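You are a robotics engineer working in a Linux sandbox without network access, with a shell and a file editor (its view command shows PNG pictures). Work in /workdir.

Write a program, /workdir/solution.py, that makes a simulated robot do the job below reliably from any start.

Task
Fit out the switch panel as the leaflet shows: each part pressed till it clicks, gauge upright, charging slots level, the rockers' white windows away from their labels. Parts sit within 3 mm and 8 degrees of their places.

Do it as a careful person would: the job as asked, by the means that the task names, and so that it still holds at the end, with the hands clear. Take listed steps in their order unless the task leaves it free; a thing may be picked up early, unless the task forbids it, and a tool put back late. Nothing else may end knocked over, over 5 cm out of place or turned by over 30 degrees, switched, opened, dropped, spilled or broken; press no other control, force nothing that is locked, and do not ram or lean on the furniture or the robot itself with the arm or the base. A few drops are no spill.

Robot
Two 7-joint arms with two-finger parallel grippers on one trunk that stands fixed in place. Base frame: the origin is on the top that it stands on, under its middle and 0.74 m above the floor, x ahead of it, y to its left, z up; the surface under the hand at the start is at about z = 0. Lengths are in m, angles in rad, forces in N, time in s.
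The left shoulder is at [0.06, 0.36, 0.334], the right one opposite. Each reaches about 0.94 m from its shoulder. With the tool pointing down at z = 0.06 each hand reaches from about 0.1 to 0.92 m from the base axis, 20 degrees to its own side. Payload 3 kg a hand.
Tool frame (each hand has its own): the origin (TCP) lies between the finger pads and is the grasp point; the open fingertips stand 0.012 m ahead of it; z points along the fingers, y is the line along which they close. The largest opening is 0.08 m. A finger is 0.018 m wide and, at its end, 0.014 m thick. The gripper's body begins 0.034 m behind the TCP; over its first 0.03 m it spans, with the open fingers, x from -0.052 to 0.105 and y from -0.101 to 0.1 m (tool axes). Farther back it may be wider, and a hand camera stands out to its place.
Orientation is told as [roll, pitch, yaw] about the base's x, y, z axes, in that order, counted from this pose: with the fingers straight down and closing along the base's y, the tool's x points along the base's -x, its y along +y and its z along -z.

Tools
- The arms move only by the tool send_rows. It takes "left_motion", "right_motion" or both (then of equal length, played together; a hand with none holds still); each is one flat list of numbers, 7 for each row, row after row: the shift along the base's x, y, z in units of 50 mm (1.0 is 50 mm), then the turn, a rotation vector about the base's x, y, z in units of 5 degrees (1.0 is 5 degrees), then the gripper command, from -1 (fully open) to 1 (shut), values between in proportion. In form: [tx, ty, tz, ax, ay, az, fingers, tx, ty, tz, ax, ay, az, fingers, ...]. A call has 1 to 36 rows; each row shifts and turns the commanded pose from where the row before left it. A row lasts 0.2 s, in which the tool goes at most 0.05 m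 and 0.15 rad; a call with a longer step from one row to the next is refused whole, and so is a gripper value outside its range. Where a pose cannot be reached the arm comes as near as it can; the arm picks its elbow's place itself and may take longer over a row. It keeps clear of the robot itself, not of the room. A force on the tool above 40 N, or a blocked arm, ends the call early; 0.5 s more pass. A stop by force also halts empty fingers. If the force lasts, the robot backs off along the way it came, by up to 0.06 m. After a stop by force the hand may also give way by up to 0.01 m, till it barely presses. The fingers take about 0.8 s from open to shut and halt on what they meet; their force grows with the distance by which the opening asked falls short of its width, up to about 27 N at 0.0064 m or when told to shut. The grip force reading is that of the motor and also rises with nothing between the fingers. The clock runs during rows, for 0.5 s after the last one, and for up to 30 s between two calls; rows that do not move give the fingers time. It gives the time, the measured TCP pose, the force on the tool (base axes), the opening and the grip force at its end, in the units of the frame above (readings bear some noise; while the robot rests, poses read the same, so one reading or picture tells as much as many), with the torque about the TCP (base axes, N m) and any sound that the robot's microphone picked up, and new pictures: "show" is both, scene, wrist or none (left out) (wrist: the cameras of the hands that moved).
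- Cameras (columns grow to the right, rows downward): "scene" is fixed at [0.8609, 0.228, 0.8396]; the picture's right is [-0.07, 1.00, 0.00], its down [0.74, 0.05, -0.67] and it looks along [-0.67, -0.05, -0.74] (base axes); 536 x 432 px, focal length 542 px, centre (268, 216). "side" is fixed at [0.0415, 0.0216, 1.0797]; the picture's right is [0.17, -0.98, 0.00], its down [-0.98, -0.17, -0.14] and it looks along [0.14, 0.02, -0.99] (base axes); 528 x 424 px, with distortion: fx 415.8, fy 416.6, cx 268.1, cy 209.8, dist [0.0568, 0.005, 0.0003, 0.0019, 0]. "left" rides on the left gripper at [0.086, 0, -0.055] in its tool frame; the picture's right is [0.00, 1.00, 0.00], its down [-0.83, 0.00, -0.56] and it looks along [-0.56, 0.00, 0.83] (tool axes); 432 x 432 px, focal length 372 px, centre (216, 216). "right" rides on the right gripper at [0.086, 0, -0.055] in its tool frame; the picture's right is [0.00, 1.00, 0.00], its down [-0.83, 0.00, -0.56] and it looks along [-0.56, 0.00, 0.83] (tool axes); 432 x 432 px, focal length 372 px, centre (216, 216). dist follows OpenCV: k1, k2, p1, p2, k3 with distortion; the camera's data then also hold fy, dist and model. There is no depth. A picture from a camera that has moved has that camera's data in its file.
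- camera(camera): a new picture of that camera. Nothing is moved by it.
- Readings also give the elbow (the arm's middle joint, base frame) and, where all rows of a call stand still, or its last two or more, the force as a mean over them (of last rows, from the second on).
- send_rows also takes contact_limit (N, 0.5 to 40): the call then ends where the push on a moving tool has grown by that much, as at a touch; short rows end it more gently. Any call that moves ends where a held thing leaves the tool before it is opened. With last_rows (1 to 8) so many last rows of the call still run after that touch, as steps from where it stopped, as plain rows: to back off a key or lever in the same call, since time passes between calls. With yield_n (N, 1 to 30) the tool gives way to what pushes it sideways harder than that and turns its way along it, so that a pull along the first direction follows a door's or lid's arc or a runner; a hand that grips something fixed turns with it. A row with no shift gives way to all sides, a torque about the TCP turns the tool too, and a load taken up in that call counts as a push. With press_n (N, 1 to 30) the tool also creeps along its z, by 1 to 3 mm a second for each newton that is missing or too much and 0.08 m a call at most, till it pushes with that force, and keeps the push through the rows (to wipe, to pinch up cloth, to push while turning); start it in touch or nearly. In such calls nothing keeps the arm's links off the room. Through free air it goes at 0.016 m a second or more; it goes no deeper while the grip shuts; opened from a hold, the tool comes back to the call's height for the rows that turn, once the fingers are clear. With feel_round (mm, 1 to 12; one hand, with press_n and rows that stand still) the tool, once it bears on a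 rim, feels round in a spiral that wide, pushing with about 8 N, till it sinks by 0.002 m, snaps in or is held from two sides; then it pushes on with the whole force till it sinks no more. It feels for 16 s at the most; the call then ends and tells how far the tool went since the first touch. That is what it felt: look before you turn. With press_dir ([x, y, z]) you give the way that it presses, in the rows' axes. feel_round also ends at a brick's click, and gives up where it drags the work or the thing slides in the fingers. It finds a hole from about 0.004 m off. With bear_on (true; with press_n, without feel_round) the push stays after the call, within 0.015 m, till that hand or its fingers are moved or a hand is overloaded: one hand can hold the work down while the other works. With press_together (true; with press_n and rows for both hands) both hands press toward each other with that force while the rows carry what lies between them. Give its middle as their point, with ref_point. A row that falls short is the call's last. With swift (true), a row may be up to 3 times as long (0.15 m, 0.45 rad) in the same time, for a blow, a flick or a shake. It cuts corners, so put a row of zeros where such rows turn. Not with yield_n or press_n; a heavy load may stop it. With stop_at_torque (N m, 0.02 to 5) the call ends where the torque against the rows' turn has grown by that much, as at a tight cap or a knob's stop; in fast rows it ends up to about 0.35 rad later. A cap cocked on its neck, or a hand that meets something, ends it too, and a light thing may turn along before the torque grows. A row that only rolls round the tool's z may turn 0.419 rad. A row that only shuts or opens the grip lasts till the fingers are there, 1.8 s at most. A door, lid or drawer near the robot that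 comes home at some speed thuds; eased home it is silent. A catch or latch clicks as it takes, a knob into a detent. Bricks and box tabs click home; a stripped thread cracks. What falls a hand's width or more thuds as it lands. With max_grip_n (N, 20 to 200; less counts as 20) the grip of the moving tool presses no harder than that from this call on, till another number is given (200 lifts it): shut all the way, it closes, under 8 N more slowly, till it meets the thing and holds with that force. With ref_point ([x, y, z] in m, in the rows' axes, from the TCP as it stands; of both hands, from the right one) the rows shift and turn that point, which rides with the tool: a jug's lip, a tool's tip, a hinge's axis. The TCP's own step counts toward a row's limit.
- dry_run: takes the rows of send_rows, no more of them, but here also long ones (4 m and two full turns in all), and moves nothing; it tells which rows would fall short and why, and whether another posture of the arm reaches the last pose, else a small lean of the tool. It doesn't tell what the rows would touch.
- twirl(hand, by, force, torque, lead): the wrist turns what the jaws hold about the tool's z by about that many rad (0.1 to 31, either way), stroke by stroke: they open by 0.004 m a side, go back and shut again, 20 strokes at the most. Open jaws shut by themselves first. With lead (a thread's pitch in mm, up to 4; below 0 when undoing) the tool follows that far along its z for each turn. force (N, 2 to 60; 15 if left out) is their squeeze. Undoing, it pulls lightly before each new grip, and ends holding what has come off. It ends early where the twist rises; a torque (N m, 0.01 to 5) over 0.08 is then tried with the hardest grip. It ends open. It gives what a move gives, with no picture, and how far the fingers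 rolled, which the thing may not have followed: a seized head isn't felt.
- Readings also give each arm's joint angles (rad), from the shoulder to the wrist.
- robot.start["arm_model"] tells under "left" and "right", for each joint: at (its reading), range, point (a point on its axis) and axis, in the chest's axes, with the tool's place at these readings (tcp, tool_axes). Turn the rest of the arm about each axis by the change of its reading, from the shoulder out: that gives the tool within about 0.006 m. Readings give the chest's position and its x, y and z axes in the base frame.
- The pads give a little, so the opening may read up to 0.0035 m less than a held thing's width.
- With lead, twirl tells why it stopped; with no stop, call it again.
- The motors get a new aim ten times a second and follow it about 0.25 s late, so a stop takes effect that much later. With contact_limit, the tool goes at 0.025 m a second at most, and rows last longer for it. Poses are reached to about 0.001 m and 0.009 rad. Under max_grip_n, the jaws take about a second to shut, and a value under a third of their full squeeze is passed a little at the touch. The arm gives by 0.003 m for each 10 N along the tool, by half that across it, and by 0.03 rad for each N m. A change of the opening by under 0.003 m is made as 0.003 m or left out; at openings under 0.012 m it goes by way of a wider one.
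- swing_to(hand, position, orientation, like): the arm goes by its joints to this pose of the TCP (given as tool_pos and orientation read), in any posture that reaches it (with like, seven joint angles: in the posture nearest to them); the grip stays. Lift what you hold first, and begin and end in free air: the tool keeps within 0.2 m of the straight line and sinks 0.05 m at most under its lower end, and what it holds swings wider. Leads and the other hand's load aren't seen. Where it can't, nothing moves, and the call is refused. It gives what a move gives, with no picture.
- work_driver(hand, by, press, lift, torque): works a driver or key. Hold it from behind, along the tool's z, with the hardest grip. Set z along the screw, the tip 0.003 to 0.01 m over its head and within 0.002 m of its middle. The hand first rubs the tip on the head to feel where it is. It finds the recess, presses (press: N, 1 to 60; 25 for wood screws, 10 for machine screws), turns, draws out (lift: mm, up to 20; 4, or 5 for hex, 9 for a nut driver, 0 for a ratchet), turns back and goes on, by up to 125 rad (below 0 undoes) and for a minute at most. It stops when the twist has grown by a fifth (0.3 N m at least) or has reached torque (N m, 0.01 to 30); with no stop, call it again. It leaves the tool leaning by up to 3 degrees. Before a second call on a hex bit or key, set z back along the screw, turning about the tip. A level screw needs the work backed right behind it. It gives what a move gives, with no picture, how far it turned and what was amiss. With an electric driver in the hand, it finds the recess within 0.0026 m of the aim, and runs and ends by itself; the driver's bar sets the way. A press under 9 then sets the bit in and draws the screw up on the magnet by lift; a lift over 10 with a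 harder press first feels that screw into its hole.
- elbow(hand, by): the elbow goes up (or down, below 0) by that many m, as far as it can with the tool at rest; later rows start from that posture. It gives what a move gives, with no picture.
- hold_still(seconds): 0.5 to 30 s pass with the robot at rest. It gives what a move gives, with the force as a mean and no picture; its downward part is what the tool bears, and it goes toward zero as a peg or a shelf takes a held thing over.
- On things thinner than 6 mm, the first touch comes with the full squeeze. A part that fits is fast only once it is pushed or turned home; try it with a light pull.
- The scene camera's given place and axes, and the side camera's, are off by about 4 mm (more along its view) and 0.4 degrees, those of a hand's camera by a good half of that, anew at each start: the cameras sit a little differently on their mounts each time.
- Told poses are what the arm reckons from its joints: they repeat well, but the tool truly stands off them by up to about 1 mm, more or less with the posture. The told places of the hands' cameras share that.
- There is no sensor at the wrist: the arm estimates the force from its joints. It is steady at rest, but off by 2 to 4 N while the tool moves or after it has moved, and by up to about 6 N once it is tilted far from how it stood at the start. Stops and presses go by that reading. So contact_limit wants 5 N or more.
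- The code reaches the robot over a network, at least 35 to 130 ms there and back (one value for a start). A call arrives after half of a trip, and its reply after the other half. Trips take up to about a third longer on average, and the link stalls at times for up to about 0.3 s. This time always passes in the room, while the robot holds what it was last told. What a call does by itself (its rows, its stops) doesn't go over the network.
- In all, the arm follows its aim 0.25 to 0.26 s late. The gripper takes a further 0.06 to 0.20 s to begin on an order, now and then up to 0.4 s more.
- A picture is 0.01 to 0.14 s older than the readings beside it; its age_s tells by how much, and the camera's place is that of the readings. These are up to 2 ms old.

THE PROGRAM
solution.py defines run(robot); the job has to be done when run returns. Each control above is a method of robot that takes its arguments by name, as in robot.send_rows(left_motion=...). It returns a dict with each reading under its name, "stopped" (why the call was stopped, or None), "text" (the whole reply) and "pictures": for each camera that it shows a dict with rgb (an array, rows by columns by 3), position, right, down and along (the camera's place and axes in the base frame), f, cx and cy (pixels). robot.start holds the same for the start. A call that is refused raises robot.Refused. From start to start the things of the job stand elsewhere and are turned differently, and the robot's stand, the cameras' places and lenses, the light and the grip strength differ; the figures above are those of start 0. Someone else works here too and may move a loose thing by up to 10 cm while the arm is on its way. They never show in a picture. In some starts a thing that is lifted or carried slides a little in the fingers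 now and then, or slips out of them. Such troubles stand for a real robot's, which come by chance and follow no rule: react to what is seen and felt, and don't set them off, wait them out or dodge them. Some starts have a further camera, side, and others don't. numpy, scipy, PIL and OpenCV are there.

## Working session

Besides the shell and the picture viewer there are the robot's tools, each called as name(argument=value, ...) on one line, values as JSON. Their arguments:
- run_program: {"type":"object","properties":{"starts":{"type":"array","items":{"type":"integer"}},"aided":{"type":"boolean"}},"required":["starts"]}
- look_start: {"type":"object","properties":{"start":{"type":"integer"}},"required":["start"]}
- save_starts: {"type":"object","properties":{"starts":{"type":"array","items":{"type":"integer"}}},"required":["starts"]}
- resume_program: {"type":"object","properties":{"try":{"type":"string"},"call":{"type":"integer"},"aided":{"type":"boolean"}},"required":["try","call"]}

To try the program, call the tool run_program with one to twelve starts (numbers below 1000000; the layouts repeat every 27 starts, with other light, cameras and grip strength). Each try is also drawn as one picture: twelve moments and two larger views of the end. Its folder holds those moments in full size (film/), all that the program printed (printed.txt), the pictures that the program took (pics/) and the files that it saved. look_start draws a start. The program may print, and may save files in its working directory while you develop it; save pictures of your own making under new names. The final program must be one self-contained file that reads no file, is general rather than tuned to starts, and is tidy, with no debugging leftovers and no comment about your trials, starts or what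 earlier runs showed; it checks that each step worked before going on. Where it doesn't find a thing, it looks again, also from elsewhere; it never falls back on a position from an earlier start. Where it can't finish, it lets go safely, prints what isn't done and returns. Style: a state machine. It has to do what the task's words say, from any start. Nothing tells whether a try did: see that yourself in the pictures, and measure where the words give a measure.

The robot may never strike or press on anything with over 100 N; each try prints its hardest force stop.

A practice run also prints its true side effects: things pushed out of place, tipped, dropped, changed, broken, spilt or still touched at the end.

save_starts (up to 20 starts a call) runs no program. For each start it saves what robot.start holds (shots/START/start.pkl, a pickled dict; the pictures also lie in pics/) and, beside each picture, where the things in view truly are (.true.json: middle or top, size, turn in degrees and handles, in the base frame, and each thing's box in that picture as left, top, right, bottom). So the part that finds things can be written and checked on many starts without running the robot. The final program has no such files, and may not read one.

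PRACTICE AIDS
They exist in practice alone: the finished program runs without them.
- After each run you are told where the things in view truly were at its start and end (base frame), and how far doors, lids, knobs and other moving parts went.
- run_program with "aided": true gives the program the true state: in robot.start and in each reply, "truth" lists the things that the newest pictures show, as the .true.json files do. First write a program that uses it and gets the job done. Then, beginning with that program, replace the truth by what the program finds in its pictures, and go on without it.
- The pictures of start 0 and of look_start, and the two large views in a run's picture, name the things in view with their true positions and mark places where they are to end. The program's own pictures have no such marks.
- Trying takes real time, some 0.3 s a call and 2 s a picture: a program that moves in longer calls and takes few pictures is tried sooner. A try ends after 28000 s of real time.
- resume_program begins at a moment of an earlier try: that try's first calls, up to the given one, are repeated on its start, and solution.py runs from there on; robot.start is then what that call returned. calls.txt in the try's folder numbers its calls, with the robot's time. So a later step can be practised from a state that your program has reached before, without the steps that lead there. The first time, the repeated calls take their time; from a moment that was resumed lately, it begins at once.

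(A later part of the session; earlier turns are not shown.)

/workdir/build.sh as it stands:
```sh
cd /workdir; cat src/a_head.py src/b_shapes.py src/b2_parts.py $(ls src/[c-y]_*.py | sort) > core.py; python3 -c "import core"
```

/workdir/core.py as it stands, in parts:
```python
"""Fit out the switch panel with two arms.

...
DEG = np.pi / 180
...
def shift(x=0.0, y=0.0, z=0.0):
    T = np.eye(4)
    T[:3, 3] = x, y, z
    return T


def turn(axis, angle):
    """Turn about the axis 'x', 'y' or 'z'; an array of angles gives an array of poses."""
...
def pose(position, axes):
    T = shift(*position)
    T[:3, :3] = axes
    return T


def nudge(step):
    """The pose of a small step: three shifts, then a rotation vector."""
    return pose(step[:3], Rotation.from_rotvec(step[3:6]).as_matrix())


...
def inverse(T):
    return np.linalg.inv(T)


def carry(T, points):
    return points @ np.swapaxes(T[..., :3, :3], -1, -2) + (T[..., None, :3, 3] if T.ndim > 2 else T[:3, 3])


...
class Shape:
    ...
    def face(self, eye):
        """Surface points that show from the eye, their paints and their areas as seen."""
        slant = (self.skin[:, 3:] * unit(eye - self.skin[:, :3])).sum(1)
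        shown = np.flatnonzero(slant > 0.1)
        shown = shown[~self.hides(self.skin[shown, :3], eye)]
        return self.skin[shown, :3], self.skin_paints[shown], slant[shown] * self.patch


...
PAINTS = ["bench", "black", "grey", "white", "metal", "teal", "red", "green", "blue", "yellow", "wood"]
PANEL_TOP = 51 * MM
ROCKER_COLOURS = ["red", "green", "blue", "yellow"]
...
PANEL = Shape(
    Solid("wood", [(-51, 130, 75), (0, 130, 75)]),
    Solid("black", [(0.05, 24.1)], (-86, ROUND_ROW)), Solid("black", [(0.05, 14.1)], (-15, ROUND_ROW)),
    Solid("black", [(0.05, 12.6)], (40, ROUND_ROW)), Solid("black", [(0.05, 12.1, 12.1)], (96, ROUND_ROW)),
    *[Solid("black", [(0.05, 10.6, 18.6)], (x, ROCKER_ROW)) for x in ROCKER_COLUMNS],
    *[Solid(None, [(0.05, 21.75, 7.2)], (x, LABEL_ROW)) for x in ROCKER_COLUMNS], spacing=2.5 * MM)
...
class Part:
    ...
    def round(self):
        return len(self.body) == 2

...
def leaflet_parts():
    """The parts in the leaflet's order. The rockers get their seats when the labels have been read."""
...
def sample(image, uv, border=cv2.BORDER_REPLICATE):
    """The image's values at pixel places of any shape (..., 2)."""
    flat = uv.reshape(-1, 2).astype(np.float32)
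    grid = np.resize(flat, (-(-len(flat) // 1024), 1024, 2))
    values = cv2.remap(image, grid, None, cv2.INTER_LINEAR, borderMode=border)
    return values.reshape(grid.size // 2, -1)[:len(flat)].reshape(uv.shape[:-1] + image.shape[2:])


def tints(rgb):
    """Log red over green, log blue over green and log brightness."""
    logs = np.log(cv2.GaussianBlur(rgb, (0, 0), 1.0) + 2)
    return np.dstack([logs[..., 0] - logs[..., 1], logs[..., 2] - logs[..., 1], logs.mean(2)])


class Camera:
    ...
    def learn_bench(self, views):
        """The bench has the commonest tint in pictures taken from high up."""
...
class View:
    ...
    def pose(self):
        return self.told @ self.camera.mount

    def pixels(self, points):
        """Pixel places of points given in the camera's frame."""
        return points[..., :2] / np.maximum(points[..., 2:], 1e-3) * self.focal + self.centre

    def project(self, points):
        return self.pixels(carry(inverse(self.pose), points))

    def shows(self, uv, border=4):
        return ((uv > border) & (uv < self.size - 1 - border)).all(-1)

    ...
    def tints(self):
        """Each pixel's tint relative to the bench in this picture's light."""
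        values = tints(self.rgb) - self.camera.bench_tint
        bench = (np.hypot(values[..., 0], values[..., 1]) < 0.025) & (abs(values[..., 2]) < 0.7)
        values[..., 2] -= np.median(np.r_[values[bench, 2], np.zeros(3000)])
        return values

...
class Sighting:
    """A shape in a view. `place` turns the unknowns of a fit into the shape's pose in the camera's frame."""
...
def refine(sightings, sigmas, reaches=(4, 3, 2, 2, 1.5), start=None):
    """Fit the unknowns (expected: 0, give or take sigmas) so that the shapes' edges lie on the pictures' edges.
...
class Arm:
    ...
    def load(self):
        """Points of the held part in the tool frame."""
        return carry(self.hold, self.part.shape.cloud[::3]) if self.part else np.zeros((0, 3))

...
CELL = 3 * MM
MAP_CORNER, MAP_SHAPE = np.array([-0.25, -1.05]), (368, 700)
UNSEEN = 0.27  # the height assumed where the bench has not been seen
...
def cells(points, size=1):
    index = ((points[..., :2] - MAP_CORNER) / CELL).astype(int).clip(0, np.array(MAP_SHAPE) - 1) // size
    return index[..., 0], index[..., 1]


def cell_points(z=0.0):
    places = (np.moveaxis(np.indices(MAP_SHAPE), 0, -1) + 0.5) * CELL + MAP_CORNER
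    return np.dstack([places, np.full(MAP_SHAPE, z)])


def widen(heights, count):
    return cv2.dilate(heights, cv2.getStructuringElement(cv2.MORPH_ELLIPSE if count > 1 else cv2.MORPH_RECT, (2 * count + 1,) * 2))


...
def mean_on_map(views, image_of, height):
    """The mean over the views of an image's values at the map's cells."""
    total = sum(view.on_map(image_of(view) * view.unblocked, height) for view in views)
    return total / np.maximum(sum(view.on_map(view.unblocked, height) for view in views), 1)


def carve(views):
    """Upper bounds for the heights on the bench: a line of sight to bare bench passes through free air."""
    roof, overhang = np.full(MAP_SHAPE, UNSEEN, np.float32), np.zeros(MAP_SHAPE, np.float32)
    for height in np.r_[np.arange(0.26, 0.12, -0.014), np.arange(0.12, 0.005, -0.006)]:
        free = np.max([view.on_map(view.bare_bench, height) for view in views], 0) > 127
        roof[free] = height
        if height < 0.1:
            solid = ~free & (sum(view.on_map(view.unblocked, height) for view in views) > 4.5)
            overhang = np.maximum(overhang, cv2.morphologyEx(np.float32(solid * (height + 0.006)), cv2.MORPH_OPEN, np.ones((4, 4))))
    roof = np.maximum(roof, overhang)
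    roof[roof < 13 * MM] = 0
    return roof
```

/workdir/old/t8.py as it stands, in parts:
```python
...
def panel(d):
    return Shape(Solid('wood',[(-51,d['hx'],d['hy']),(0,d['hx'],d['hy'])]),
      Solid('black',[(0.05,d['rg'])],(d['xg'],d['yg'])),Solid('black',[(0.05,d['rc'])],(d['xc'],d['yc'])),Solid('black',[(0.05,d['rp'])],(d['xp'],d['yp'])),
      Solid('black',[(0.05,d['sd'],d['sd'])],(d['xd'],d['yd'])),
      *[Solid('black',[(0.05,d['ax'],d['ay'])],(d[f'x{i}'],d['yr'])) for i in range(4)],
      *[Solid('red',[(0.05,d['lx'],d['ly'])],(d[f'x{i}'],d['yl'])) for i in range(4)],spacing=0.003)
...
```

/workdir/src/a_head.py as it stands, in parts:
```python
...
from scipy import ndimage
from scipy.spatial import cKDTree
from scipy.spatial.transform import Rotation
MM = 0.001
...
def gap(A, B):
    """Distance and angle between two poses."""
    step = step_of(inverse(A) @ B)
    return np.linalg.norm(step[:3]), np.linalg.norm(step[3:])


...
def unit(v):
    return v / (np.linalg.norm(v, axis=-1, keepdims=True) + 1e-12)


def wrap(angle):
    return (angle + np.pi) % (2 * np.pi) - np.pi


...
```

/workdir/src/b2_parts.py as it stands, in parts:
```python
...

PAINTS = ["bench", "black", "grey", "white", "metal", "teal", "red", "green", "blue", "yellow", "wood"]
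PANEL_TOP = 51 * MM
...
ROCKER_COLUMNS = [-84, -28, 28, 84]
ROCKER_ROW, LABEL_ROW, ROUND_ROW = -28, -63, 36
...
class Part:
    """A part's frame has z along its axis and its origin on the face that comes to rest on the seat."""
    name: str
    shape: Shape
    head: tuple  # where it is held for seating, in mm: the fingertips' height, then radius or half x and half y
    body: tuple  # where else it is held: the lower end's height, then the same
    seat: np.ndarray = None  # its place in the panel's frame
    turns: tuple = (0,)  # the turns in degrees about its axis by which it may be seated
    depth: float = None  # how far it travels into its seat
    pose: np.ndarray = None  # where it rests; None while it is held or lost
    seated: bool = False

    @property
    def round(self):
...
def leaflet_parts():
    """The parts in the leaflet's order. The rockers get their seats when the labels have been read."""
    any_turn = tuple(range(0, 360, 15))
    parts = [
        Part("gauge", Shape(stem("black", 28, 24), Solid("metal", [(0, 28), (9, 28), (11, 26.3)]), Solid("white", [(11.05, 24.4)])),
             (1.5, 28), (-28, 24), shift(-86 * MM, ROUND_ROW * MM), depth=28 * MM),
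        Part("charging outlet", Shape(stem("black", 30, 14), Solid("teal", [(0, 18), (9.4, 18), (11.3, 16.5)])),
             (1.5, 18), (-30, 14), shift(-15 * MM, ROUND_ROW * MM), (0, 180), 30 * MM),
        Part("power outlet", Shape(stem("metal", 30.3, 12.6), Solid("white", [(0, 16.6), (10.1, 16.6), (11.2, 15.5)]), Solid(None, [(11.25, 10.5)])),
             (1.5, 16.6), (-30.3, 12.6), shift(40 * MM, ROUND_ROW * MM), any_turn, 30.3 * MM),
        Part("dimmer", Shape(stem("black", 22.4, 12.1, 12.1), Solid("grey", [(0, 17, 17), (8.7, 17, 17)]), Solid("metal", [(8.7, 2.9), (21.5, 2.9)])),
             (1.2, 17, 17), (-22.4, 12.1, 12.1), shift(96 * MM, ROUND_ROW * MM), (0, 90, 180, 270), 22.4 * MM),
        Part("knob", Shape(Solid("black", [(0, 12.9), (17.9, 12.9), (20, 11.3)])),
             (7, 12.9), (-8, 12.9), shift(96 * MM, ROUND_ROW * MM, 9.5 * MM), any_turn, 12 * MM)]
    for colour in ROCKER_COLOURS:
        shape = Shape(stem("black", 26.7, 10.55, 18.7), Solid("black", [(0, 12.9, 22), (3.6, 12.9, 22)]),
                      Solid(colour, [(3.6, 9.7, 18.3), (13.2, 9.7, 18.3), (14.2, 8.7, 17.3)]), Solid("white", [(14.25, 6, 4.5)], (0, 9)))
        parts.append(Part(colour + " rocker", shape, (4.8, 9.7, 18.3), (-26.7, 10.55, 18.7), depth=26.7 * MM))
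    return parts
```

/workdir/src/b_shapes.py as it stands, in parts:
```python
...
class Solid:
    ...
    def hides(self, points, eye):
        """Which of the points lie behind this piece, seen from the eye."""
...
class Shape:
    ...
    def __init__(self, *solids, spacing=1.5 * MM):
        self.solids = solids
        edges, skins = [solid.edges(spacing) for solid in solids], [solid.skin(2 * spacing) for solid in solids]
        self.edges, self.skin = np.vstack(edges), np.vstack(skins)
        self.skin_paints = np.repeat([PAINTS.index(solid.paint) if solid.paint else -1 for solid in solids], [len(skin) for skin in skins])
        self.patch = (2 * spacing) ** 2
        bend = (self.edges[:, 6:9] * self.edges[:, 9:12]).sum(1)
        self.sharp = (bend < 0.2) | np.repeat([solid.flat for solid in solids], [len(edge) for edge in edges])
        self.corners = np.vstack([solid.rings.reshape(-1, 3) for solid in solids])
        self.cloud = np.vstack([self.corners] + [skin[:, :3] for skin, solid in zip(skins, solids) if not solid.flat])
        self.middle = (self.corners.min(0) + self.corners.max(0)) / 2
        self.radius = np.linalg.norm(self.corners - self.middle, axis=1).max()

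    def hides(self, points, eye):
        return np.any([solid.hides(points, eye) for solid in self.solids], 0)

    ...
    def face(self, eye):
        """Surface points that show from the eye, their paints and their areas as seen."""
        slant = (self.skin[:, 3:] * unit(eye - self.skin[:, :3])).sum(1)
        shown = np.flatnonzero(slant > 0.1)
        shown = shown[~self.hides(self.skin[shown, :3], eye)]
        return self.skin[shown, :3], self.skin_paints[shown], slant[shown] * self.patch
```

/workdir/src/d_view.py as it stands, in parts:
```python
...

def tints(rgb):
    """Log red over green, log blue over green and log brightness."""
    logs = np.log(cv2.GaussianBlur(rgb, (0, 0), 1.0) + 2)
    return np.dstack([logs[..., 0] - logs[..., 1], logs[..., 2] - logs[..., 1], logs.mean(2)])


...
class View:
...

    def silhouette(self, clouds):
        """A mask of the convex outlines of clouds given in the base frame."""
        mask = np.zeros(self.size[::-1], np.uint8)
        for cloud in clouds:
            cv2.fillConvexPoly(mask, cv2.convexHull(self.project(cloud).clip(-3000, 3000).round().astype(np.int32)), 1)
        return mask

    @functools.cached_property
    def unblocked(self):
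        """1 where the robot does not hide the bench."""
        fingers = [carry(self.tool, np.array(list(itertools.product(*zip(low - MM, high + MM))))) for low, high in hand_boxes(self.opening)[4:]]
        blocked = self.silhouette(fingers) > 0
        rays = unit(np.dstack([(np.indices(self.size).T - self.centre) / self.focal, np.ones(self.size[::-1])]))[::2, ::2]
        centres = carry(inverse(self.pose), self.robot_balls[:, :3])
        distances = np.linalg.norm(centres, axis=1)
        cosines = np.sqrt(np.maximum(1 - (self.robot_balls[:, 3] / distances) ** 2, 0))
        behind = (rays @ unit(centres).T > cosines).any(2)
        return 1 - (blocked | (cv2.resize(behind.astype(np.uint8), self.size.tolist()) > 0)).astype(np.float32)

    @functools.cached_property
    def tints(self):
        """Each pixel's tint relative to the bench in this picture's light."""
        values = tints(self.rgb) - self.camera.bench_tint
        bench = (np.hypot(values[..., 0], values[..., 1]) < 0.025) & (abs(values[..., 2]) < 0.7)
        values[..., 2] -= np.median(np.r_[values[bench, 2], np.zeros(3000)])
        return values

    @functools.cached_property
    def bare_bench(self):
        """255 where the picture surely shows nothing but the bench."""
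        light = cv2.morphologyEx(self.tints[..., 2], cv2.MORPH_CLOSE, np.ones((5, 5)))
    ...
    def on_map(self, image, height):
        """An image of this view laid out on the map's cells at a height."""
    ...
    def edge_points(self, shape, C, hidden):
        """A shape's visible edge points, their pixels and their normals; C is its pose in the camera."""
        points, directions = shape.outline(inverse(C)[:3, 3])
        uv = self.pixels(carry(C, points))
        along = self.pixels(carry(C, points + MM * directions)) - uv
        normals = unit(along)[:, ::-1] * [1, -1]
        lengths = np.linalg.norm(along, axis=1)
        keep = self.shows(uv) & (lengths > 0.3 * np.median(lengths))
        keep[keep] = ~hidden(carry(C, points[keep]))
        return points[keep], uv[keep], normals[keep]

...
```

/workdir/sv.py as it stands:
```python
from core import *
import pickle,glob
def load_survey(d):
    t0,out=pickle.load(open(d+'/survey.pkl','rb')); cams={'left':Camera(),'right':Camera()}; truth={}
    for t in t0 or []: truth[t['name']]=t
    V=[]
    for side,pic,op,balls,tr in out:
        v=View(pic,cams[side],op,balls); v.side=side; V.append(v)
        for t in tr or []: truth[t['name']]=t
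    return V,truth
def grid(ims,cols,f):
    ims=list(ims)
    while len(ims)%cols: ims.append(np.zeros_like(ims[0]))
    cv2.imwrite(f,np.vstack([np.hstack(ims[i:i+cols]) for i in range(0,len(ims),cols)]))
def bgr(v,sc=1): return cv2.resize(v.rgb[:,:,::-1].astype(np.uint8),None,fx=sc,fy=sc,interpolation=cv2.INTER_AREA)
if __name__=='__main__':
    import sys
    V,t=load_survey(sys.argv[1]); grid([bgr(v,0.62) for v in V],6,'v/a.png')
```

View /workdir/v/a.png

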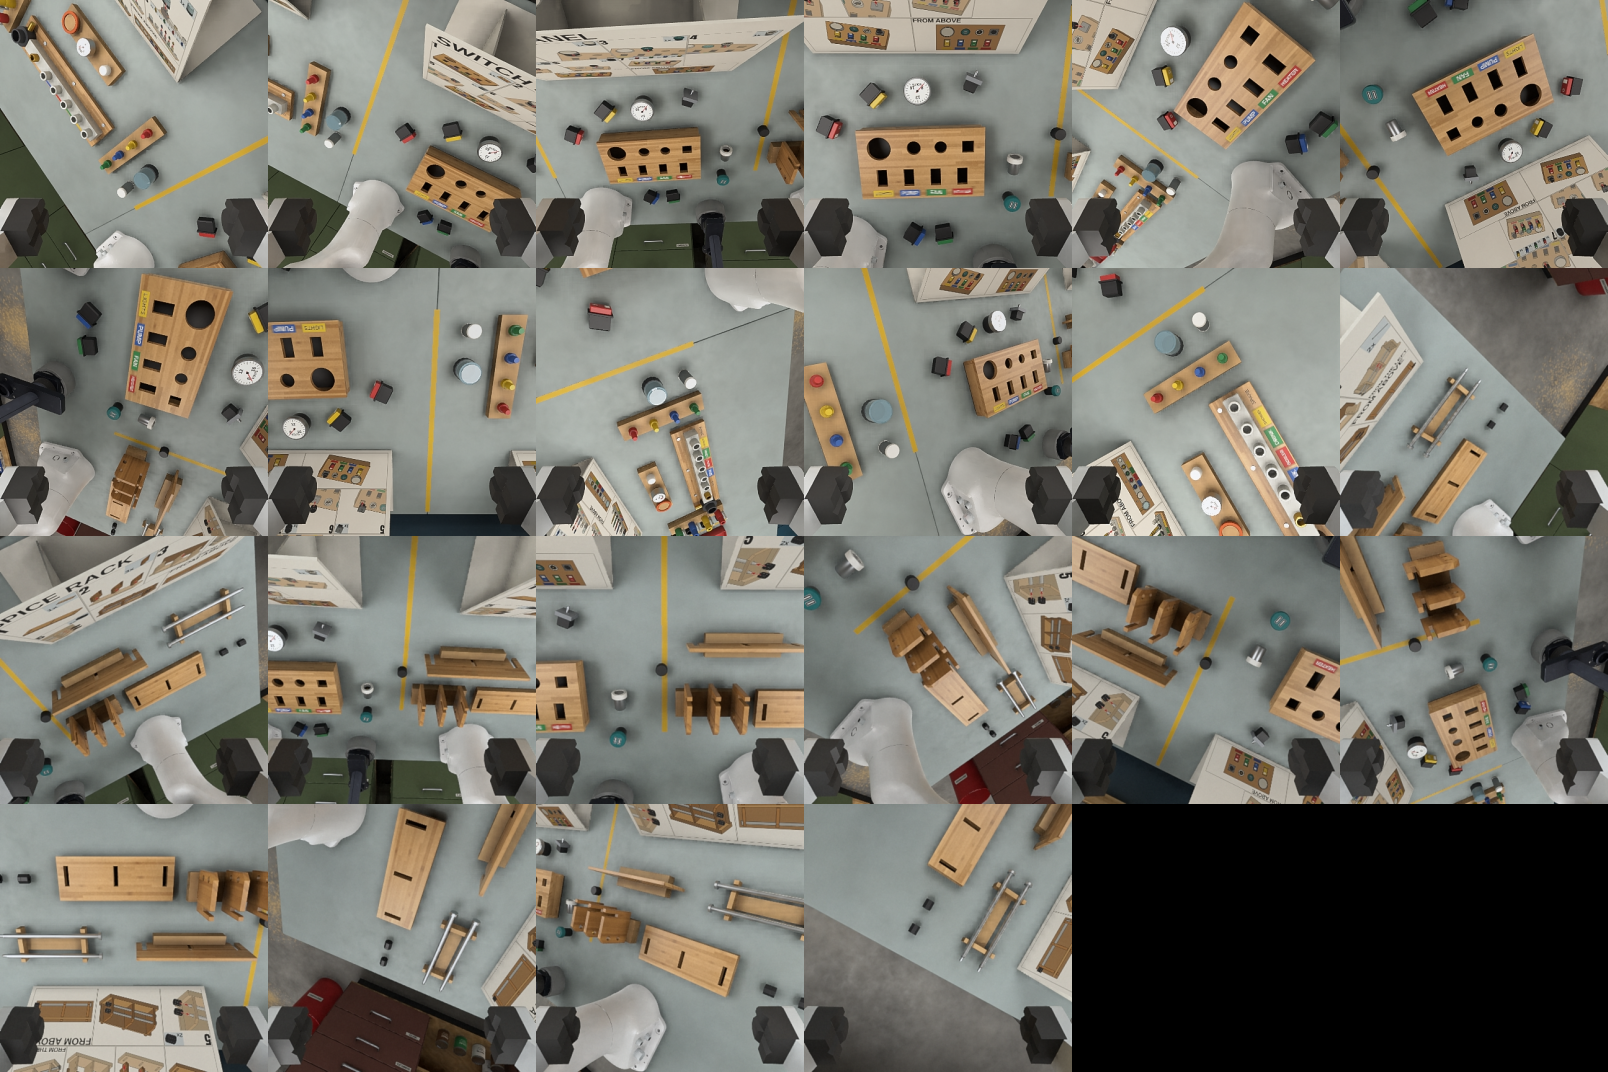

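```bash
cd /workdir && cat > t14.py <<'E'
import json,glob,collections
N=['battery gauge','charging outlet','power outlet','dimmer unit','dimmer knob','red rocker switch','green rocker switch','blue rocker switch','yellow rocker switch']
C={n:collections.Counter() for n in N}
for s in range(27):
    th={}
    for f in glob.glob(f'shots/{s}/pics/*.true.json'):
        for t in json.load(open(f))['things']: th[t['name']]=t
    for n in N: C[n][(th[n].get('tilt'),th[n]['centre'][2]) if n in th else None]+=1
for n in N: print(n,dict(C[n]))
from core import *
for p in leaflet_parts()[:6]:
    print(p.name,[(round(np.arccos(r[2,2])/DEG,1), round(carry(r,p.shape.middle[None])[0,2]*1e3,1), r[2,:2].round(2).tolist()) for r in p.rests], len(p.shape.skin),len(p.shape.edges),len(p.grasps))
E
python3 t14.py
```

```text
battery gauge {(0, 0.02): 27}
charging outlet {(0, 0.021): 27}
power outlet {(82, 0.015): 27}
dimmer unit {(76, 0.016): 27}
dimmer knob {(0, 0.01): 27}
red rocker switch {(84, 0.012): 27}
green rocker switch {(84, 0.012): 27}
blue rocker switch {(84, 0.012): 27}
yellow rocker switch {(84, 0.012): 27}
gauge [(np.float64(0.0), np.float64(19.5), [0.0, 0.0]), (np.float64(81.5), np.float64(26.5), [-0.99, 0.0]), (np.float64(180.0), np.float64(19.5), [-0.0, 0.0])] 1874 1880 456
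charging outlet [(np.float64(0.0), np.float64(20.7), [0.0, 0.0]), (np.float64(82.0), np.float64(16.6), [-0.99, 0.0]), (np.float64(180.0), np.float64(20.7), [-0.0, 0.0])] 768 1520 504
power outlet [(np.float64(0.0), np.float64(20.8), [0.0, 0.0]), (np.float64(82.0), np.float64(15.1), [-0.99, 0.0]), (np.float64(180.0), np.float64(20.8), [-0.0, 0.0])] 699 1560 504
dimmer [(np.float64(0.0), np.float64(22.0), [0.0, 0.0]), (np.float64(76.5), np.float64(16.4), [-0.97, 0.0]), (np.float64(137.5), np.float64(18.2), [-0.68, 0.0]), (np.float64(76.5), np.float64(16.4), [-0.0, 0.97]), (np.float64(137.5), np.float64(18.2), [-0.0, 0.68])] 773 892 148
knob [(np.float64(0.0), np.float64(10.0), [0.0, 0.0]), (np.float64(90.0), np.float64(12.9), [-1.0, 0.0]), (np.float64(180.0), np.float64(10.0), [-0.0, 0.0])] 310 680 504
red rocker [(np.float64(0.0), np.float64(20.5), [0.0, 0.0]), (np.float64(84.5), np.float64(12.3), [-1.0, 0.0]), (np.float64(180.0), np.float64(20.5), [-0.0, 0.0]), (np.float64(82.5), np.float64(21.0), [-0.0, 0.99])] 1117 760 172
```

```bash
cd /workdir && cat > tr.py <<'E'
"""dev: truth helpers"""
from sv import *
NAMES={'gauge':'battery gauge','charging outlet':'charging outlet','power outlet':'power outlet','dimmer':'dimmer unit','knob':'dimmer knob',**{c+' rocker':c+' rocker switch' for c in ROCKER_COLOURS}}
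def true_pose(part,t): return shift(*t['centre'])@turn('z',(t['yaw']+(180 if t['tilt'] else 0))*DEG)@turn('y',t['tilt']*DEG)@shift(*-part.shape.middle)
def true_panel(t): return shift(*t['centre'][:2],PANEL_TOP)@turn('z',t['yaw']*DEG)
def survey(s):
    V,truth=load_survey(glob.glob(f'runs/*_start{s}/survey.pkl')[0][:-11])
    for side in ('left','right'):
        vs=[v for v in V if v.side==side]; vs[0].camera.learn_bench(vs)
    return V,truth
E
cat > t15.py <<'E'
from tr import *
import collections
parts=leaflet_parts(); out=collections.defaultdict(list)
def flat(x): return shift(x[0],x[1])@turn('z',x[2])
for s in range(27,41):
    V,truth=survey(s); P=true_panel(truth['switch panel']); cams=list({id(v.camera):v.camera for v in V}.values())
    vs=[v for v in V if v.shows(v.project(carry(P,PANEL.corners))).mean()>0.6]
    S=[Sighting(v,PANEL,lambda x,v=v,i=cams.index(v.camera):inverse(v.told@nudge(x[3+6*i:9+6*i]))@P@flat(x)) for v in vs]
    x,sh=refine(S,[1e-3,1e-3,0.01]+([2.5e-3]*3+[4e-3]*3)*2,(6,5,4,3,2,2,1.5,1.5))
    for i,c in enumerate(cams): c.mount=nudge(x[3+6*i:9+6*i])
    print(s,(x*1e3).round(1),sh.round(2),[c.bench_tint.round(2) for c in cams]); P=P@flat(x)
    for v in vs:
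        pts,paints,a=PANEL.face(inverse(P)[:3]@v.pose[:,3]); uv=v.project(carry(P,pts)); ok=v.shows(uv)&(sample(v.unblocked,uv)>.9)
        t=sample(v.tints,uv)
        out['wood'].append((s,t[ok&(paints==PAINTS.index('wood'))&(pts[:,2]>-1e-4)][::5])); out['hole'].append((s,t[ok&(paints==1)]))
    for p in parts:
        T=true_pose(p,truth[NAMES[p.name]]); c=carry(T,p.shape.middle)
        pv=[v for v in V if v.shows(v.project(c),25) and sample(v.unblocked,v.project(c)[None])[0]>.9]
        if not pv: continue
        S=[Sighting(v,p.shape,lambda x,v=v:inverse(v.pose)@shift(*c)@flat(x)@shift(*-c)@T) for v in pv]
        x,sh=refine(S,[1e-3,1e-3,0.02],(2,2,1.5))
        for S_,h in zip(S,sh):
            if h<0.55: continue
            v=S_.view; C=S_.place(x); pts,paints,a=p.shape.face(inverse(C)[:3,3]); uv=v.pixels(carry(C,pts)); t=sample(v.tints,uv); keep=np.random.rand(len(a))<a/p.shape.patch
            for k in set(paints): out[(PAINTS[k] if k>=0 else 'none',p.name.split()[-1] if p.name[0]!='c' else 'charge')].append((s,t[(paints==k)&keep]))
    for v in V: out['all'].append((s,v.tints[::12,::12].reshape(-1,3)))
pickle.dump(dict(out),open('v/paints.pkl','wb'))
for k,v in out.items():
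    a=np.vstack([t for s,t in v]); print(k,len(a),*[np.percentile(a[:,i],[10,25,50,75,90]).round(2) for i in range(3)])
E
time python3 t15.py
```

```text
27 [-1.5 -0.4  2.7 -0.7 -0.3  1.2  0.9 -0.3  0.5  2.8 -0.3  1.1 -4.3 -5.7
  0.5] [0.89 0.95 1.   0.92 0.93 0.93 0.86 0.87 0.55 0.84 0.57] [array([-0.03, -0.04,  4.76], dtype=float32), array([-0.05, -0.01,  4.83], dtype=float32)]
28 [ 0.1 -1.4 -7.6 -2.7 -2.1 -1.8 -0.7 -0.7 -5.4 -1.6 -0.9 -1.5 -8.1 -1.2
  4.1] [0.85 0.68 0.73 0.88 0.71 0.76 0.8  0.94 0.89 1.   0.86 0.82] [array([-0.08, -0.01,  4.85], dtype=float32), array([-0.04, -0.04,  4.72], dtype=float32)]
29 [ 1.6  0.6  1.4  1.3  0.1 -3.1  2.4 -0.7 -5.8  2.2  2.8  1.8  4.   1.9
 -2.4] [0.82 0.77 0.82 0.93 0.83 0.62 0.55 0.9  0.93 0.9  0.92 0.89] [array([ 0.01, -0.13,  4.92], dtype=float32), array([ 0.01, -0.12,  4.87], dtype=float32)]
30 [ 0.3 -0.7  4.2 -0.3  0.8  1.8  2.8  0.4  0.8  0.5  0.6 -2.   4.   0.4
 -3.9] [0.9  0.85 0.81 0.75 0.95 0.82 1.   0.9 ] [array([-0.01, -0.07,  4.96], dtype=float32), array([-0.03, -0.06,  4.98], dtype=float32)]
31 [ 0.3  0.3 -5.6  0.2  0.1 -0.4  2.4 -0.7 -1.9  1.2 -2.9  2.9  0.8  3.5
 -0.3] [0.71 0.88 0.88 0.93 0.93 0.95 0.86 0.85 0.81 0.92] [array([-0.04, -0.04,  5.  ], dtype=float32), array([-0.05, -0.02,  4.97], dtype=float32)]
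32 [-1.3  0.   7.6  2.3 -0.7  0.4 -0.5 -0.7 -7.3 -1.2  0.8 -5.1  1.2  3.1
  6.5] [0.79 0.67 0.62 0.87 0.82 0.9  0.93 0.91 0.93 0.91 0.82] [array([-0.04, -0.06,  4.91], dtype=float32), array([-0.09, -0.03,  4.81], dtype=float32)]
33 [-0.8 -0.2 -1.9  0.2  1.6  0.4  2.6  3.1 -0.6  3.2 -0.4  1.6  3.1 -5.9
  0.3] [0.38 0.86 0.84 0.93 0.82 0.87 0.53 0.89 0.86 0.96 0.95 0.89] [array([-0.03, -0.06,  4.99], dtype=float32), array([ 0.  , -0.09,  4.86], dtype=float32)]
34 [-0.9  0.3  6.8  0.3  1.6  0.7  3.4  2.5  0.6 -0.7 -1.  -1.5  4.5  1.3
 -6.7] [0.48 0.91 0.67 0.85 0.83 0.78 0.66 0.85 0.84 0.98 0.99 0.9  0.84] [array([-0.01, -0.12,  5.14], dtype=float32), array([ 0.01, -0.12,  5.11], dtype=float32)]
35 [ 1.3 -0.7 -8.5  0.1 -1.2 -0.1  0.7 -1.2 -2.4 -0.5  0.4 -4.1  5.7  6.4
 -5.8] [0.81 0.93 0.94 0.94 1.   0.91 0.85 0.86 0.61 0.68 0.83 0.74] [array([-0.06, -0.05,  4.97], dtype=float32), array([-0.05, -0.04,  4.84], dtype=float32)]
36 [-0.8  1.2  0.   1.8 -0.2  3.  -2.2 -2.9 -0.6  1.6  0.7  5.5  1.2 -0.4
 -2. ] [0.41 0.83 0.71 0.87 0.93 0.59 0.55 0.88 0.87 0.93 0.93 0.89] [array([-0.08, -0.  ,  4.98], dtype=float32), array([-0.04, -0.03,  4.95], dtype=float32)]
37 [-0.4 -0.8 -2.4 -1.5 -0.1 -2.8  1.8 -0.1 -1.   2.2 -1.1 -3.2  0.5  4.5
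  1.8] [0.77 0.83 0.74 0.85 0.87 0.94 0.9  0.95 0.89] [array([-0.02, -0.07,  5.01], dtype=float32), array([-0.03, -0.07,  5.06], dtype=float32)]
38 [ 0.2  0.3 -3.1 -2.5 -1.3  1.  -0.2  4.4 -0.2 -2.5 -2.9  0.7  1.3  1.3
  1.2] [0.68 0.92 0.83 1.   0.92 0.58 0.37 0.78 0.68 0.79 0.84 0.72] [array([-0.01, -0.12,  4.95], dtype=float32), array([ 0.01, -0.14,  4.97], dtype=float32)]
39 [-0.2 -0.1  2.6  1.5 -3.2 -4.2 -1.2  0.8  3.8  0.5 -2.4 -1.5 -1.1  0.7
  0.5] [0.37 0.78 0.74 0.91 0.92 0.86 0.56 0.92 0.92 1.   0.91 0.94 0.84] [array([ 0.01, -0.1 ,  4.86], dtype=float32), array([ 0.05, -0.14,  4.86], dtype=float32)]
40 [ 0.8 -0.6 -2.6  0.4 -0.9  1.1 -4.7 -1.   0.8 -1.5  1.7  3.5 -3.6  1.
 -2.3] [0.41 0.85 0.78 0.91 0.94 0.87 0.47 0.75 0.76 0.88 0.91 0.86] [array([ 0.03, -0.09,  5.02], dtype=float32), array([ 0.  , -0.11,  4.89], dtype=float32)]
wood 31953 [0.23 0.26 0.29 0.31 0.33] [-0.42 -0.39 -0.34 -0.26 -0.21] [-0.2  -0.1  -0.01  0.09  0.16]
hole 37287 [0.19 0.31 0.37 0.43 0.53] [-0.61 -0.52 -0.43 -0.29 -0.09] [-2.73 -2.04 -1.3  -0.84 -0.57]
('black', 'gauge') 6170 [-0.01  0.    0.02  0.05  0.09] [-0.1  -0.05 -0.02 -0.01  0.01] [-1.83 -1.62 -1.24 -0.89 -0.67]
('white', 'gauge') 18353 [0.03 0.04 0.06 0.06 0.07] [-0.02 -0.01 -0.    0.01  0.03] [0.24 0.35 0.45 0.52 0.57]
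('metal', 'gauge') 10075 [0.01 0.02 0.04 0.05 0.08] [-0.05 -0.02 -0.    0.01  0.03] [-0.57 -0.44 -0.23  0.06  0.28]
('black', 'charge') 4141 [-0.31 -0.1  -0.01  0.01  0.1 ] [-0.17 -0.04 -0.02 -0.    0.01] [-1.81 -1.61 -1.26 -0.87 -0.6 ]
('teal', 'charge') 14257 [-0.71 -0.59 -0.38 -0.21 -0.08] [0.01 0.02 0.02 0.03 0.04] [-0.77 -0.54 -0.33 -0.17 -0.04]
('white', 'outlet') 7022 [0.04 0.05 0.06 0.06 0.07] [-0.03 -0.02 -0.01 -0.    0.01] [-0.22 -0.03  0.2   0.36  0.45]
('metal', 'outlet') 9233 [0.   0.02 0.04 0.06 0.08] [-0.03 -0.01  0.    0.02  0.04] [-0.62 -0.49 -0.31 -0.05  0.28]
('none', 'outlet') 1130 [0.06 0.06 0.07 0.08 0.13] [-0.13 -0.05 -0.02 -0.01 -0.01] [-1.36 -0.83 -0.44 -0.2  -0.05]
('black', 'dimmer') 7747 [0.01 0.03 0.05 0.06 0.07] [-0.04 -0.01  0.01  0.03  0.03] [-1.56 -1.17 -0.89 -0.65 -0.46]
('grey', 'dimmer') 9005 [0.01 0.02 0.03 0.04 0.04] [0.01 0.02 0.03 0.04 0.05] [-0.73 -0.57 -0.37 -0.11  0.  ]
('metal', 'dimmer') 833 [0.01 0.02 0.03 0.03 0.04] [0.   0.02 0.03 0.04 0.05] [-0.59 -0.4  -0.19 -0.01  0.12]
('black', 'knob') 9594 [0.01 0.02 0.05 0.06 0.08] [-0.05 -0.01  0.01  0.02  0.03] [-1.54 -1.2  -0.91 -0.67 -0.48]
('black', 'rocker') 69482 [-0.01  0.02  0.05  0.07  0.11] [-0.07 -0.01  0.01  0.03  0.04] [-1.52 -1.19 -0.94 -0.69 -0.5 ]
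('red', 'rocker') 7613 [0.32 0.55 0.76 0.96 1.08] [-0.07 -0.05 -0.03 -0.01  0.  ] [-0.97 -0.72 -0.51 -0.31 -0.15]
('white', 'rocker') 1244 [-0.25 -0.14  0.16  0.26  0.57] [-0.62 -0.38 -0.08  0.2   0.32] [-0.79 -0.67 -0.53 -0.41 -0.3 ]
('green', 'rocker') 6421 [-0.61 -0.52 -0.4  -0.24 -0.1 ] [-0.44 -0.4  -0.32 -0.21 -0.12] [-0.96 -0.72 -0.54 -0.34 -0.18]
('blue', 'rocker') 7521 [-0.39 -0.33 -0.22 -0.11 -0.04] [0.15 0.29 0.44 0.53 0.57] [-0.89 -0.68 -0.48 -0.3  -0.12]
('yellow', 'rocker') 7428 [0.13 0.17 0.21 0.22 0.24] [-1.16 -1.   -0.77 -0.54 -0.3 ] [-0.67 -0.44 -0.24 -0.1   0.03]
all 399168 [-0.01 -0.    0.01  0.08  0.27] [-0.32 -0.05 -0.01  0.    0.01] [-0.86 -0.29 -0.04  0.07  0.18]
real	0m25.239s
user	0m24.054s
sys	0m0.898s
```

```bash
cd /workdir && python3 - <<'E'
import re
p='src/b2_parts.py'; s=open(p).read()
s=s.replace('PAINTS = ["bench", "black", "grey", "white", "metal", "teal", "red", "green", "blue", "yellow", "wood"]',
'HUES = {"red": 0, "blue": 121, "teal": 178, "green": -144, "yellow": -78, "wood": -53}  # in degrees, of the tints\nPAINTS = ["black", "grey", "white", *HUES]')
s=s.replace('"metal"','"grey"')
s=s.replace('''    name: str
    shape: Shape
    head''','''    name: str
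    paint: str  # the paint by which it is spotted
    shape: Shape
    head''')
s=s.replace('Part("gauge", ','Part("gauge", "white", ').replace('Part("charging outlet", ','Part("charging outlet", "teal", ').replace('Part("power outlet", ','Part("power outlet", "white", ').replace('Part("dimmer", ','Part("dimmer", "black", ').replace('Part("knob", ','Part("knob", "black", ').replace('Part(colour + " rocker", ','Part(colour + " rocker", colour, ')
open(p,'w').write(s)
p='src/b_shapes.py'; s=open(p).read()
s=s.replace('''        self.radius = np.linalg.norm(self.corners - self.middle, axis=1).max()
''','''        self.radius = np.linalg.norm(self.corners - self.middle, axis=1).max()
        self.face_towards = functools.lru_cache(None)(lambda direction: self.face(self.middle + 0.4 * unit(np.array(direction))))
''')
s+='''
    def rough_face(self, eye):
        """The same for a distant eye, remembered by direction."""
        return self.face_towards(tuple(np.round(5 * unit(eye - self.middle))))
'''
s=s.replace("slant[shown] * self.patch\n\n\n\n","slant[shown] * self.patch\n\n").replace("slant[shown] * self.patch\n\n\n","slant[shown] * self.patch\n\n")
open(p,'w').write(s.rstrip('\n')+'\n\n\n')
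p='src/d_view.py'; s=open(p).read()
s=s.replace('''def tints(rgb):''','''def ramp(values, zero, one):
    return np.clip((values - zero) / (one - zero), 0, 1)


def tints(rgb):''')
s=s.replace('''    @functools.cached_property
    def bare_bench(self):''','''    @functools.cached_property
    def paints(self):
        """For each of the PAINTS, how well each pixel agrees with it, from 0 to 100."""
        red, blue, light = np.moveaxis(self.tints, 2, 0)
        strength, hue = np.hypot(red - 0.04, blue), np.arctan2(blue, red - 0.04)
        coloured = ramp(strength, 0.08, 0.2)
        other = 1 - ramp(np.hypot(red, blue), 0.04, 0.02) * ramp(light, -0.9, -0.6) * ramp(light, 0.35, 0.2)
        shares = [other * ramp(light, -0.3, -0.7), other * (1 - coloured) * ramp(light, -1.1, -0.7), other * (1 - coloured) * ramp(light, -0.2, 0.2)]
        shares += [coloured * ramp(abs(wrap(hue - angle * DEG)), 22 * DEG, 10 * DEG) for angle in HUES.values()]
        return (100 * np.array(shares)).astype(np.uint8)

    def paint(self, name):
        return self.paints[PAINTS.index(name)] / np.float32(100)

    @functools.cached_property
    def bare_bench(self):''')
open(p,'w').write(s)
E
cat > src/g_find.py <<'E'
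# ================================================================================ finding things

def mean_on_map(views, image_of, height):
    """The mean over the views of an image's values at the map's cells."""
    total = sum(view.on_map(image_of(view) * view.unblocked, height) for view in views)
    return total / np.maximum(sum(view.on_map(view.unblocked, height) for view in views), 1)


def carve(views):
    """Upper bounds for the heights on the bench: a line of sight to bare bench passes through free air."""
    roof = np.full(MAP_SHAPE, UNSEEN, np.float32)
    for height in np.r_[np.arange(0.26, 0.12, -0.014), np.arange(0.12, 0.005, -0.006)]:
        roof[np.max([view.on_map(view.bare_bench, height) for view in views], 0) > 127] = height
    roof[roof < 13 * MM] = 0
    return roof


def slid(T, about, x):
    """T slid on the bench by x[0] and x[1] and turned by x[2] about the upright line through a point."""
    return shift(*about) @ shift(x[0], x[1]) @ turn("z", x[2]) @ shift(*-about) @ T


def spot_panel(views):
    """A rough pose of the panel, by matching its pattern of wood and holes."""
    wood = mean_on_map(views, lambda view: view.paint("wood"), PANEL_TOP)
    dark = mean_on_map(views, lambda view: view.paint("black"), PANEL_TOP)
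    points, paints, _ = PANEL.face(np.array([0, 0, 10.0]))
    holes, top = paints == PAINTS.index("black"), paints == PAINTS.index("wood")
    weights = holes / holes.sum() - top / top.sum(), top / top.sum()
    best = []
    for angle in np.arange(0, 360, 3) * DEG:
        places = tuple(np.round(carry(turn("z", angle), points)[:, :2] / CELL).astype(int).T + 52)
        score = 0
        for image, weight in zip((dark, wood), weights):
            kernel = np.zeros((105, 105), np.float32)
            np.add.at(kernel, places, weight)
            score = score + cv2.filter2D(image, -1, kernel, borderType=cv2.BORDER_CONSTANT)
        best.append((score.max(), angle, np.unravel_index(score.argmax(), MAP_SHAPE)))
    score, angle, cell = max(best)
    return shift(*cell_points(PANEL_TOP)[cell]) @ turn("z", angle), score


def calibrate(panel, views):
    """Fit the panel's pose and the way the cameras sit on the hands to all views of the panel."""
    cameras = list({view.camera: None for view in views})
    views = [view for view in views if view.shows(view.project(carry(panel, PANEL.corners))).mean() > 0.4]

    def place(view, x):
        return inverse(view.told @ nudge(x[3 + 6 * cameras.index(view.camera):])) @ slid(panel, panel[:3, 3], x)

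    sightings = [Sighting(view, PANEL, functools.partial(place, view), view.blocks) for view in views]
    x, shares = refine(sightings, [5 * MM, 5 * MM, 0.05] + ([2 * MM] * 3 + [4e-3] * 3) * len(cameras), (7, 6, 5, 4, 3, 2, 2, 1.5))
    for index, camera in enumerate(cameras):
        camera.mount = nudge(x[3 + 6 * index:])
    return slid(panel, panel[:3, 3], x), np.median(shares) if views else 0


def read_labels(panel, views):
    """The rockers' colours in the order of the panel's columns."""
    patch = np.array(list(itertools.product(range(-20, 21, 2), range(-6, 7, 2), [0])))
    agreement = np.zeros((4, 4))
    for (row, x), view in itertools.product(enumerate(ROCKER_COLUMNS), views):
        uv = view.project(carry(panel, (patch + (x, LABEL_ROW, 0)) * MM))
        agreement[row] += [(sample(view.paint(colour), uv) * view.shows(uv)).mean() for colour in ROCKER_COLOURS]
    return [ROCKER_COLOURS[index] for index in linear_sum_assignment(-agreement)[1]]


def likely_places(paint, views, allowed, level, count):
    """Places where patches of a paint stand out a little above a level."""
    contrast = np.zeros(MAP_SHAPE, np.float32)
    for height in level + np.array([10, 20, 30, 40]) * MM:
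        present = mean_on_map(views, lambda view: view.paint(paint), height)
        contrast = np.maximum(contrast, cv2.GaussianBlur(present, (0, 0), 2) - cv2.GaussianBlur(present, (0, 0), 9))
    peaks = (contrast == widen(contrast, 6)) & (contrast > 0.04) & allowed
    return cell_points(level)[peaks][np.argsort(-contrast[peaks])[:count]]


def views_of(place, views, panel, count):
    """The nearest views that show a place with nothing in the way."""
    probes = place + MM * np.array([[0, 0, 15], [20, 0, 15], [-20, 0, 15], [0, 20, 15], [0, -20, 15]])
    found = [view for view in views if view.shows(view.project(probes), 8).all()
             and not view.blocks(carry(inverse(view.pose), probes)).any()
             and not PANEL.solids[0].hides(carry(inverse(panel), probes), carry(inverse(panel), view.pose[:3, 3]))[0]]
    return sorted(found, key=lambda view: np.sum((view.pose[:3, 3] - place) ** 2 * [3, 3, 1]))[:count]


def painted(shape, T, view, offsets=np.zeros((1, 3))):
    """For a shape at T, shifted by each offset: the area that shows the right paint, and the whole area."""
    points, paints, areas = shape.rough_face(carry(inverse(T), view.pose[:3, 3]))
    middle = carry(T, shape.middle)
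    uv = view.project(carry(T, points)) + (view.project(middle + offsets) - view.project(middle))[:, None]
    u, v = np.moveaxis(uv.round().astype(int).clip(0, view.size - 1), 2, 0)
    areas = areas * (paints >= 0)
    return view.paints[paints, v, u] @ areas / 100, areas.sum()


def guesses(part, place, views):
    """For each way of resting, the pose near a place that covers the most of the right paints."""
    offsets = MM * np.array(list(itertools.product(range(-20, 21, 4), range(-20, 21, 4), [0])))
    for rest in part.rests:
        options = []
        for angle in (0,) if part.round and abs(rest[2, 2]) > 0.99 else range(0, 360, 15):
            T = shift(*place) @ turn("z", angle * DEG) @ rest
            cover = np.mean([right - 0.45 * whole for right, whole in (painted(part.shape, T, view, offsets) for view in views)], 0)
            options.append((cover.max(), shift(*offsets[cover.argmax()]) @ T))
        yield max(options, key=lambda option: option[0])


def settle(part, T, views, reach):
    """Fit a resting part's place and heading to the views' edges; gives the pose and how well it matches."""
    middle = carry(T, part.shape.middle)
    sightings = [Sighting(view, part.shape, lambda x, view=view: inverse(view.pose) @ slid(T, middle, x), view.blocks) for view in views]
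    x, shares = refine(sightings, [4 * MM, 4 * MM, 0.25], reach * np.array([1, 1, 0.7, 0.5, 0.5]).clip(1.5 / reach))
    T = slid(T, middle, x)
    matches = np.sort(shares * [np.divide(*painted(part.shape, T, view))[0] for view in views])
    return T, matches[len(matches) // 3:].mean()


def matches(part, places, views, panel):
    """Poses of the part at the likeliest of the places, with how well they match, the best first."""
    options = []
    for place in places:
        shown = views_of(place, views, panel, 4)
        if shown:
            options += [(cover, T, shown) for cover, T in guesses(part, place, shown) if cover > 0]
    options.sort(key=lambda option: -option[0])
    found = [settle(part, T, shown, 4) for _, T, shown in options[:10]]
    return sorted(found, key=lambda match: -match[1])


E
sed -i 's/from scipy.spatial import cKDTree/from scipy.optimize import linear_sum_assignment\nfrom scipy.spatial import cKDTree/' src/a_head.py
python3 - <<'E'
p='/workdir/src/d_view.py'; s=open(p).read()
s=s.replace('''    @functools.cached_property
    def tints(self):''','''    def blocks(self, points):
        """Which points, given in the camera's frame, the robot may hide."""
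        return sample(self.unblocked, self.pixels(points)) < 0.9

    @functools.cached_property
    def tints(self):''')
s=s.replace("        keep[keep] = ~hidden(carry(C, points[keep]))\n","        keep &= ~hidden(carry(C, points))\n")
open(p,'w').write(s)
E
sh build.sh
cat > t16.py <<'E'
from tr import *
import sys,time
parts=leaflet_parts()
for s in map(int,sys.argv[1:]):
    V,truth=survey(s); t=time.time(); P,sc=spot_panel(V); P,sh=calibrate(P,V); P0=true_panel(truth['switch panel'])
    print(s,'panel',round(sc,2),round(sh,2),np.round(np.array(gap(P,P0))/[MM,DEG],1),read_labels(P,V),round(time.time()-t,1))
    roof=carve(V); inp=carry(inverse(P),cell_points()); allowed=(widen(roof,3)>0)&(widen(roof,3)<0.12)&((abs(inp[...,0])>0.13)|(abs(inp[...,1])>0.075))
    for p in parts:
        t=time.time(); pl=likely_places(p.paint,V,allowed,0,16 if p.paint in('black','white') else 6); T0=true_pose(p,truth[NAMES[p.name]]); c=carry(T0,p.shape.middle)
        d=np.linalg.norm(pl[:,:2]-c[:2],axis=1)
        M=matches(p,pl,V,P)
        print(f'   {p.name:16s} rank {d.argmin() if len(d) else -1}/{len(d)} d {d.min()*1e3 if len(d) else -1:.0f} |',*[f'{m:.2f}({np.linalg.norm(carry(T,p.shape.middle)-c)*1e3:.0f},{np.arccos(np.clip(T[:3,2]@T0[:3,2],-1,1))/DEG:.0f})' for T,m in M[:4]],f'{time.time()-t:.1f}s')
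E
python3 t16.py 27 28 29
```

```text
27 panel 1.82 0.89 [1.6 0.2] ['yellow', 'blue', 'green', 'red'] 3.8
   gauge            rank 3/16 d 14 | 0.66(3,0) 0.37(620,82) 0.33(1146,82) 0.28(13,82) 2.8s
   charging outlet  rank 0/2 d 2 | 0.85(2,0) 0.22(9,82) 0.5s
   power outlet     rank 4/16 d 13 | 0.52(188,50) 0.47(186,82) 0.45(190,98) 0.41(881,163) 1.6s
   dimmer           rank 3/16 d 13 | 0.75(2,1) 0.75(2,1) 0.30(1159,65) 0.29(322,75) 6.6s
   knob             rank 2/16 d 4 | 0.53(306,90) 0.51(267,90) 0.49(290,0) 0.46(281,90) 1.2s
   red rocker       rank 0/6 d 15 | 0.79(2,1) 0.50(969,16) 0.38(10,96) 0.37(940,37) 2.5s
   green rocker     rank 0/5 d 16 | 0.76(2,1) 0.44(14,2) 0.34(11,96) 0.21(17,84) 2.2s
   blue rocker      rank 0/6 d 17 | 0.70(1,1) 0.44(9,96) 0.30(13,53) 0.24(16,84) 2.7s
   yellow rocker    rank 2/6 d 14 | 0.63(2,1) 0.34(661,165) 0.32(662,84) 0.31(670,166) 2.6s
28 panel 1.66 0.85 [1.4 0.4] ['yellow', 'blue', 'green', 'red'] 3.8
   gauge            rank 3/16 d 11 | 0.63(1,0) 0.33(1154,82) 0.32(1053,0) 0.31(19,82) 2.6s
   charging outlet  rank 0/1 d 3 | 0.84(1,0) 0.4s
   power outlet     rank 4/16 d 12 | 0.77(2,1) 0.48(146,82) 0.44(149,67) 0.44(950,149) 1.6s
   dimmer           rank 0/16 d 85 | 0.40(1257,145) 0.39(1257,146) 0.34(1248,150) 0.31(424,139) 6.0s
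   knob             rank 0/16 d 3 | 0.83(1292,180) 0.80(1294,0) 0.73(1296,90) 0.62(1301,180) 1.2s
   red rocker       rank 0/6 d 15 | 0.67(1,1) 0.46(851,142) 0.40(834,156) 0.39(13,2) 2.5s
   green rocker     rank 0/6 d 16 | 0.71(0,1) 0.44(799,101) 0.36(720,117) 0.36(721,96) 2.4s
   blue rocker      rank 1/6 d 16 | 0.79(1,1) 0.45(10,96) 0.36(768,78) 0.36(10,10) 2.4s
   yellow rocker    rank 4/6 d 17 | 0.63(0,1) 0.42(682,127) 0.39(12,96) 0.34(699,84) 2.7s
29 panel 1.74 0.86 [1.7 0.1] ['yellow', 'blue', 'green', 'red'] 3.8
   gauge            rank 4/16 d 12 | 0.57(1,0) 0.31(1157,82) 0.30(19,82) 0.29(1186,0) 3.0s
   charging outlet  rank 0/1 d 2 | 0.78(2,0) 0.25(13,82) 0.4s
   power outlet     rank 3/16 d 12 | 0.81(2,0) 0.42(323,113) 0.42(655,163) 0.42(670,17) 1.7s
   dimmer           rank 10/16 d 16 | 0.75(2,1) 0.74(2,1) 0.47(1282,40) 0.34(1282,33) 5.7s
   knob             rank 0/16 d 4 | 0.87(2,0) 0.70(1250,0) 0.68(1249,180) 0.66(1214,90) 1.1s
   red rocker       rank 0/6 d 15 | 0.71(2,1) 0.48(851,116) 0.44(870,84) 0.32(11,8) 2.4s
   green rocker     rank 2/6 d 15 | 0.71(2,1) 0.40(1012,84) 0.35(1027,95) 0.34(1013,96) 2.3s
   blue rocker      rank 1/6 d 18 | 0.72(2,1) 0.46(9,96) 0.36(808,104) 0.31(808,96) 2.3s
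   yellow rocker    rank 1/6 d 16 | 0.70(3,1) 0.41(735,137) 0.40(11,96) 0.36(736,130) 2.6s
```

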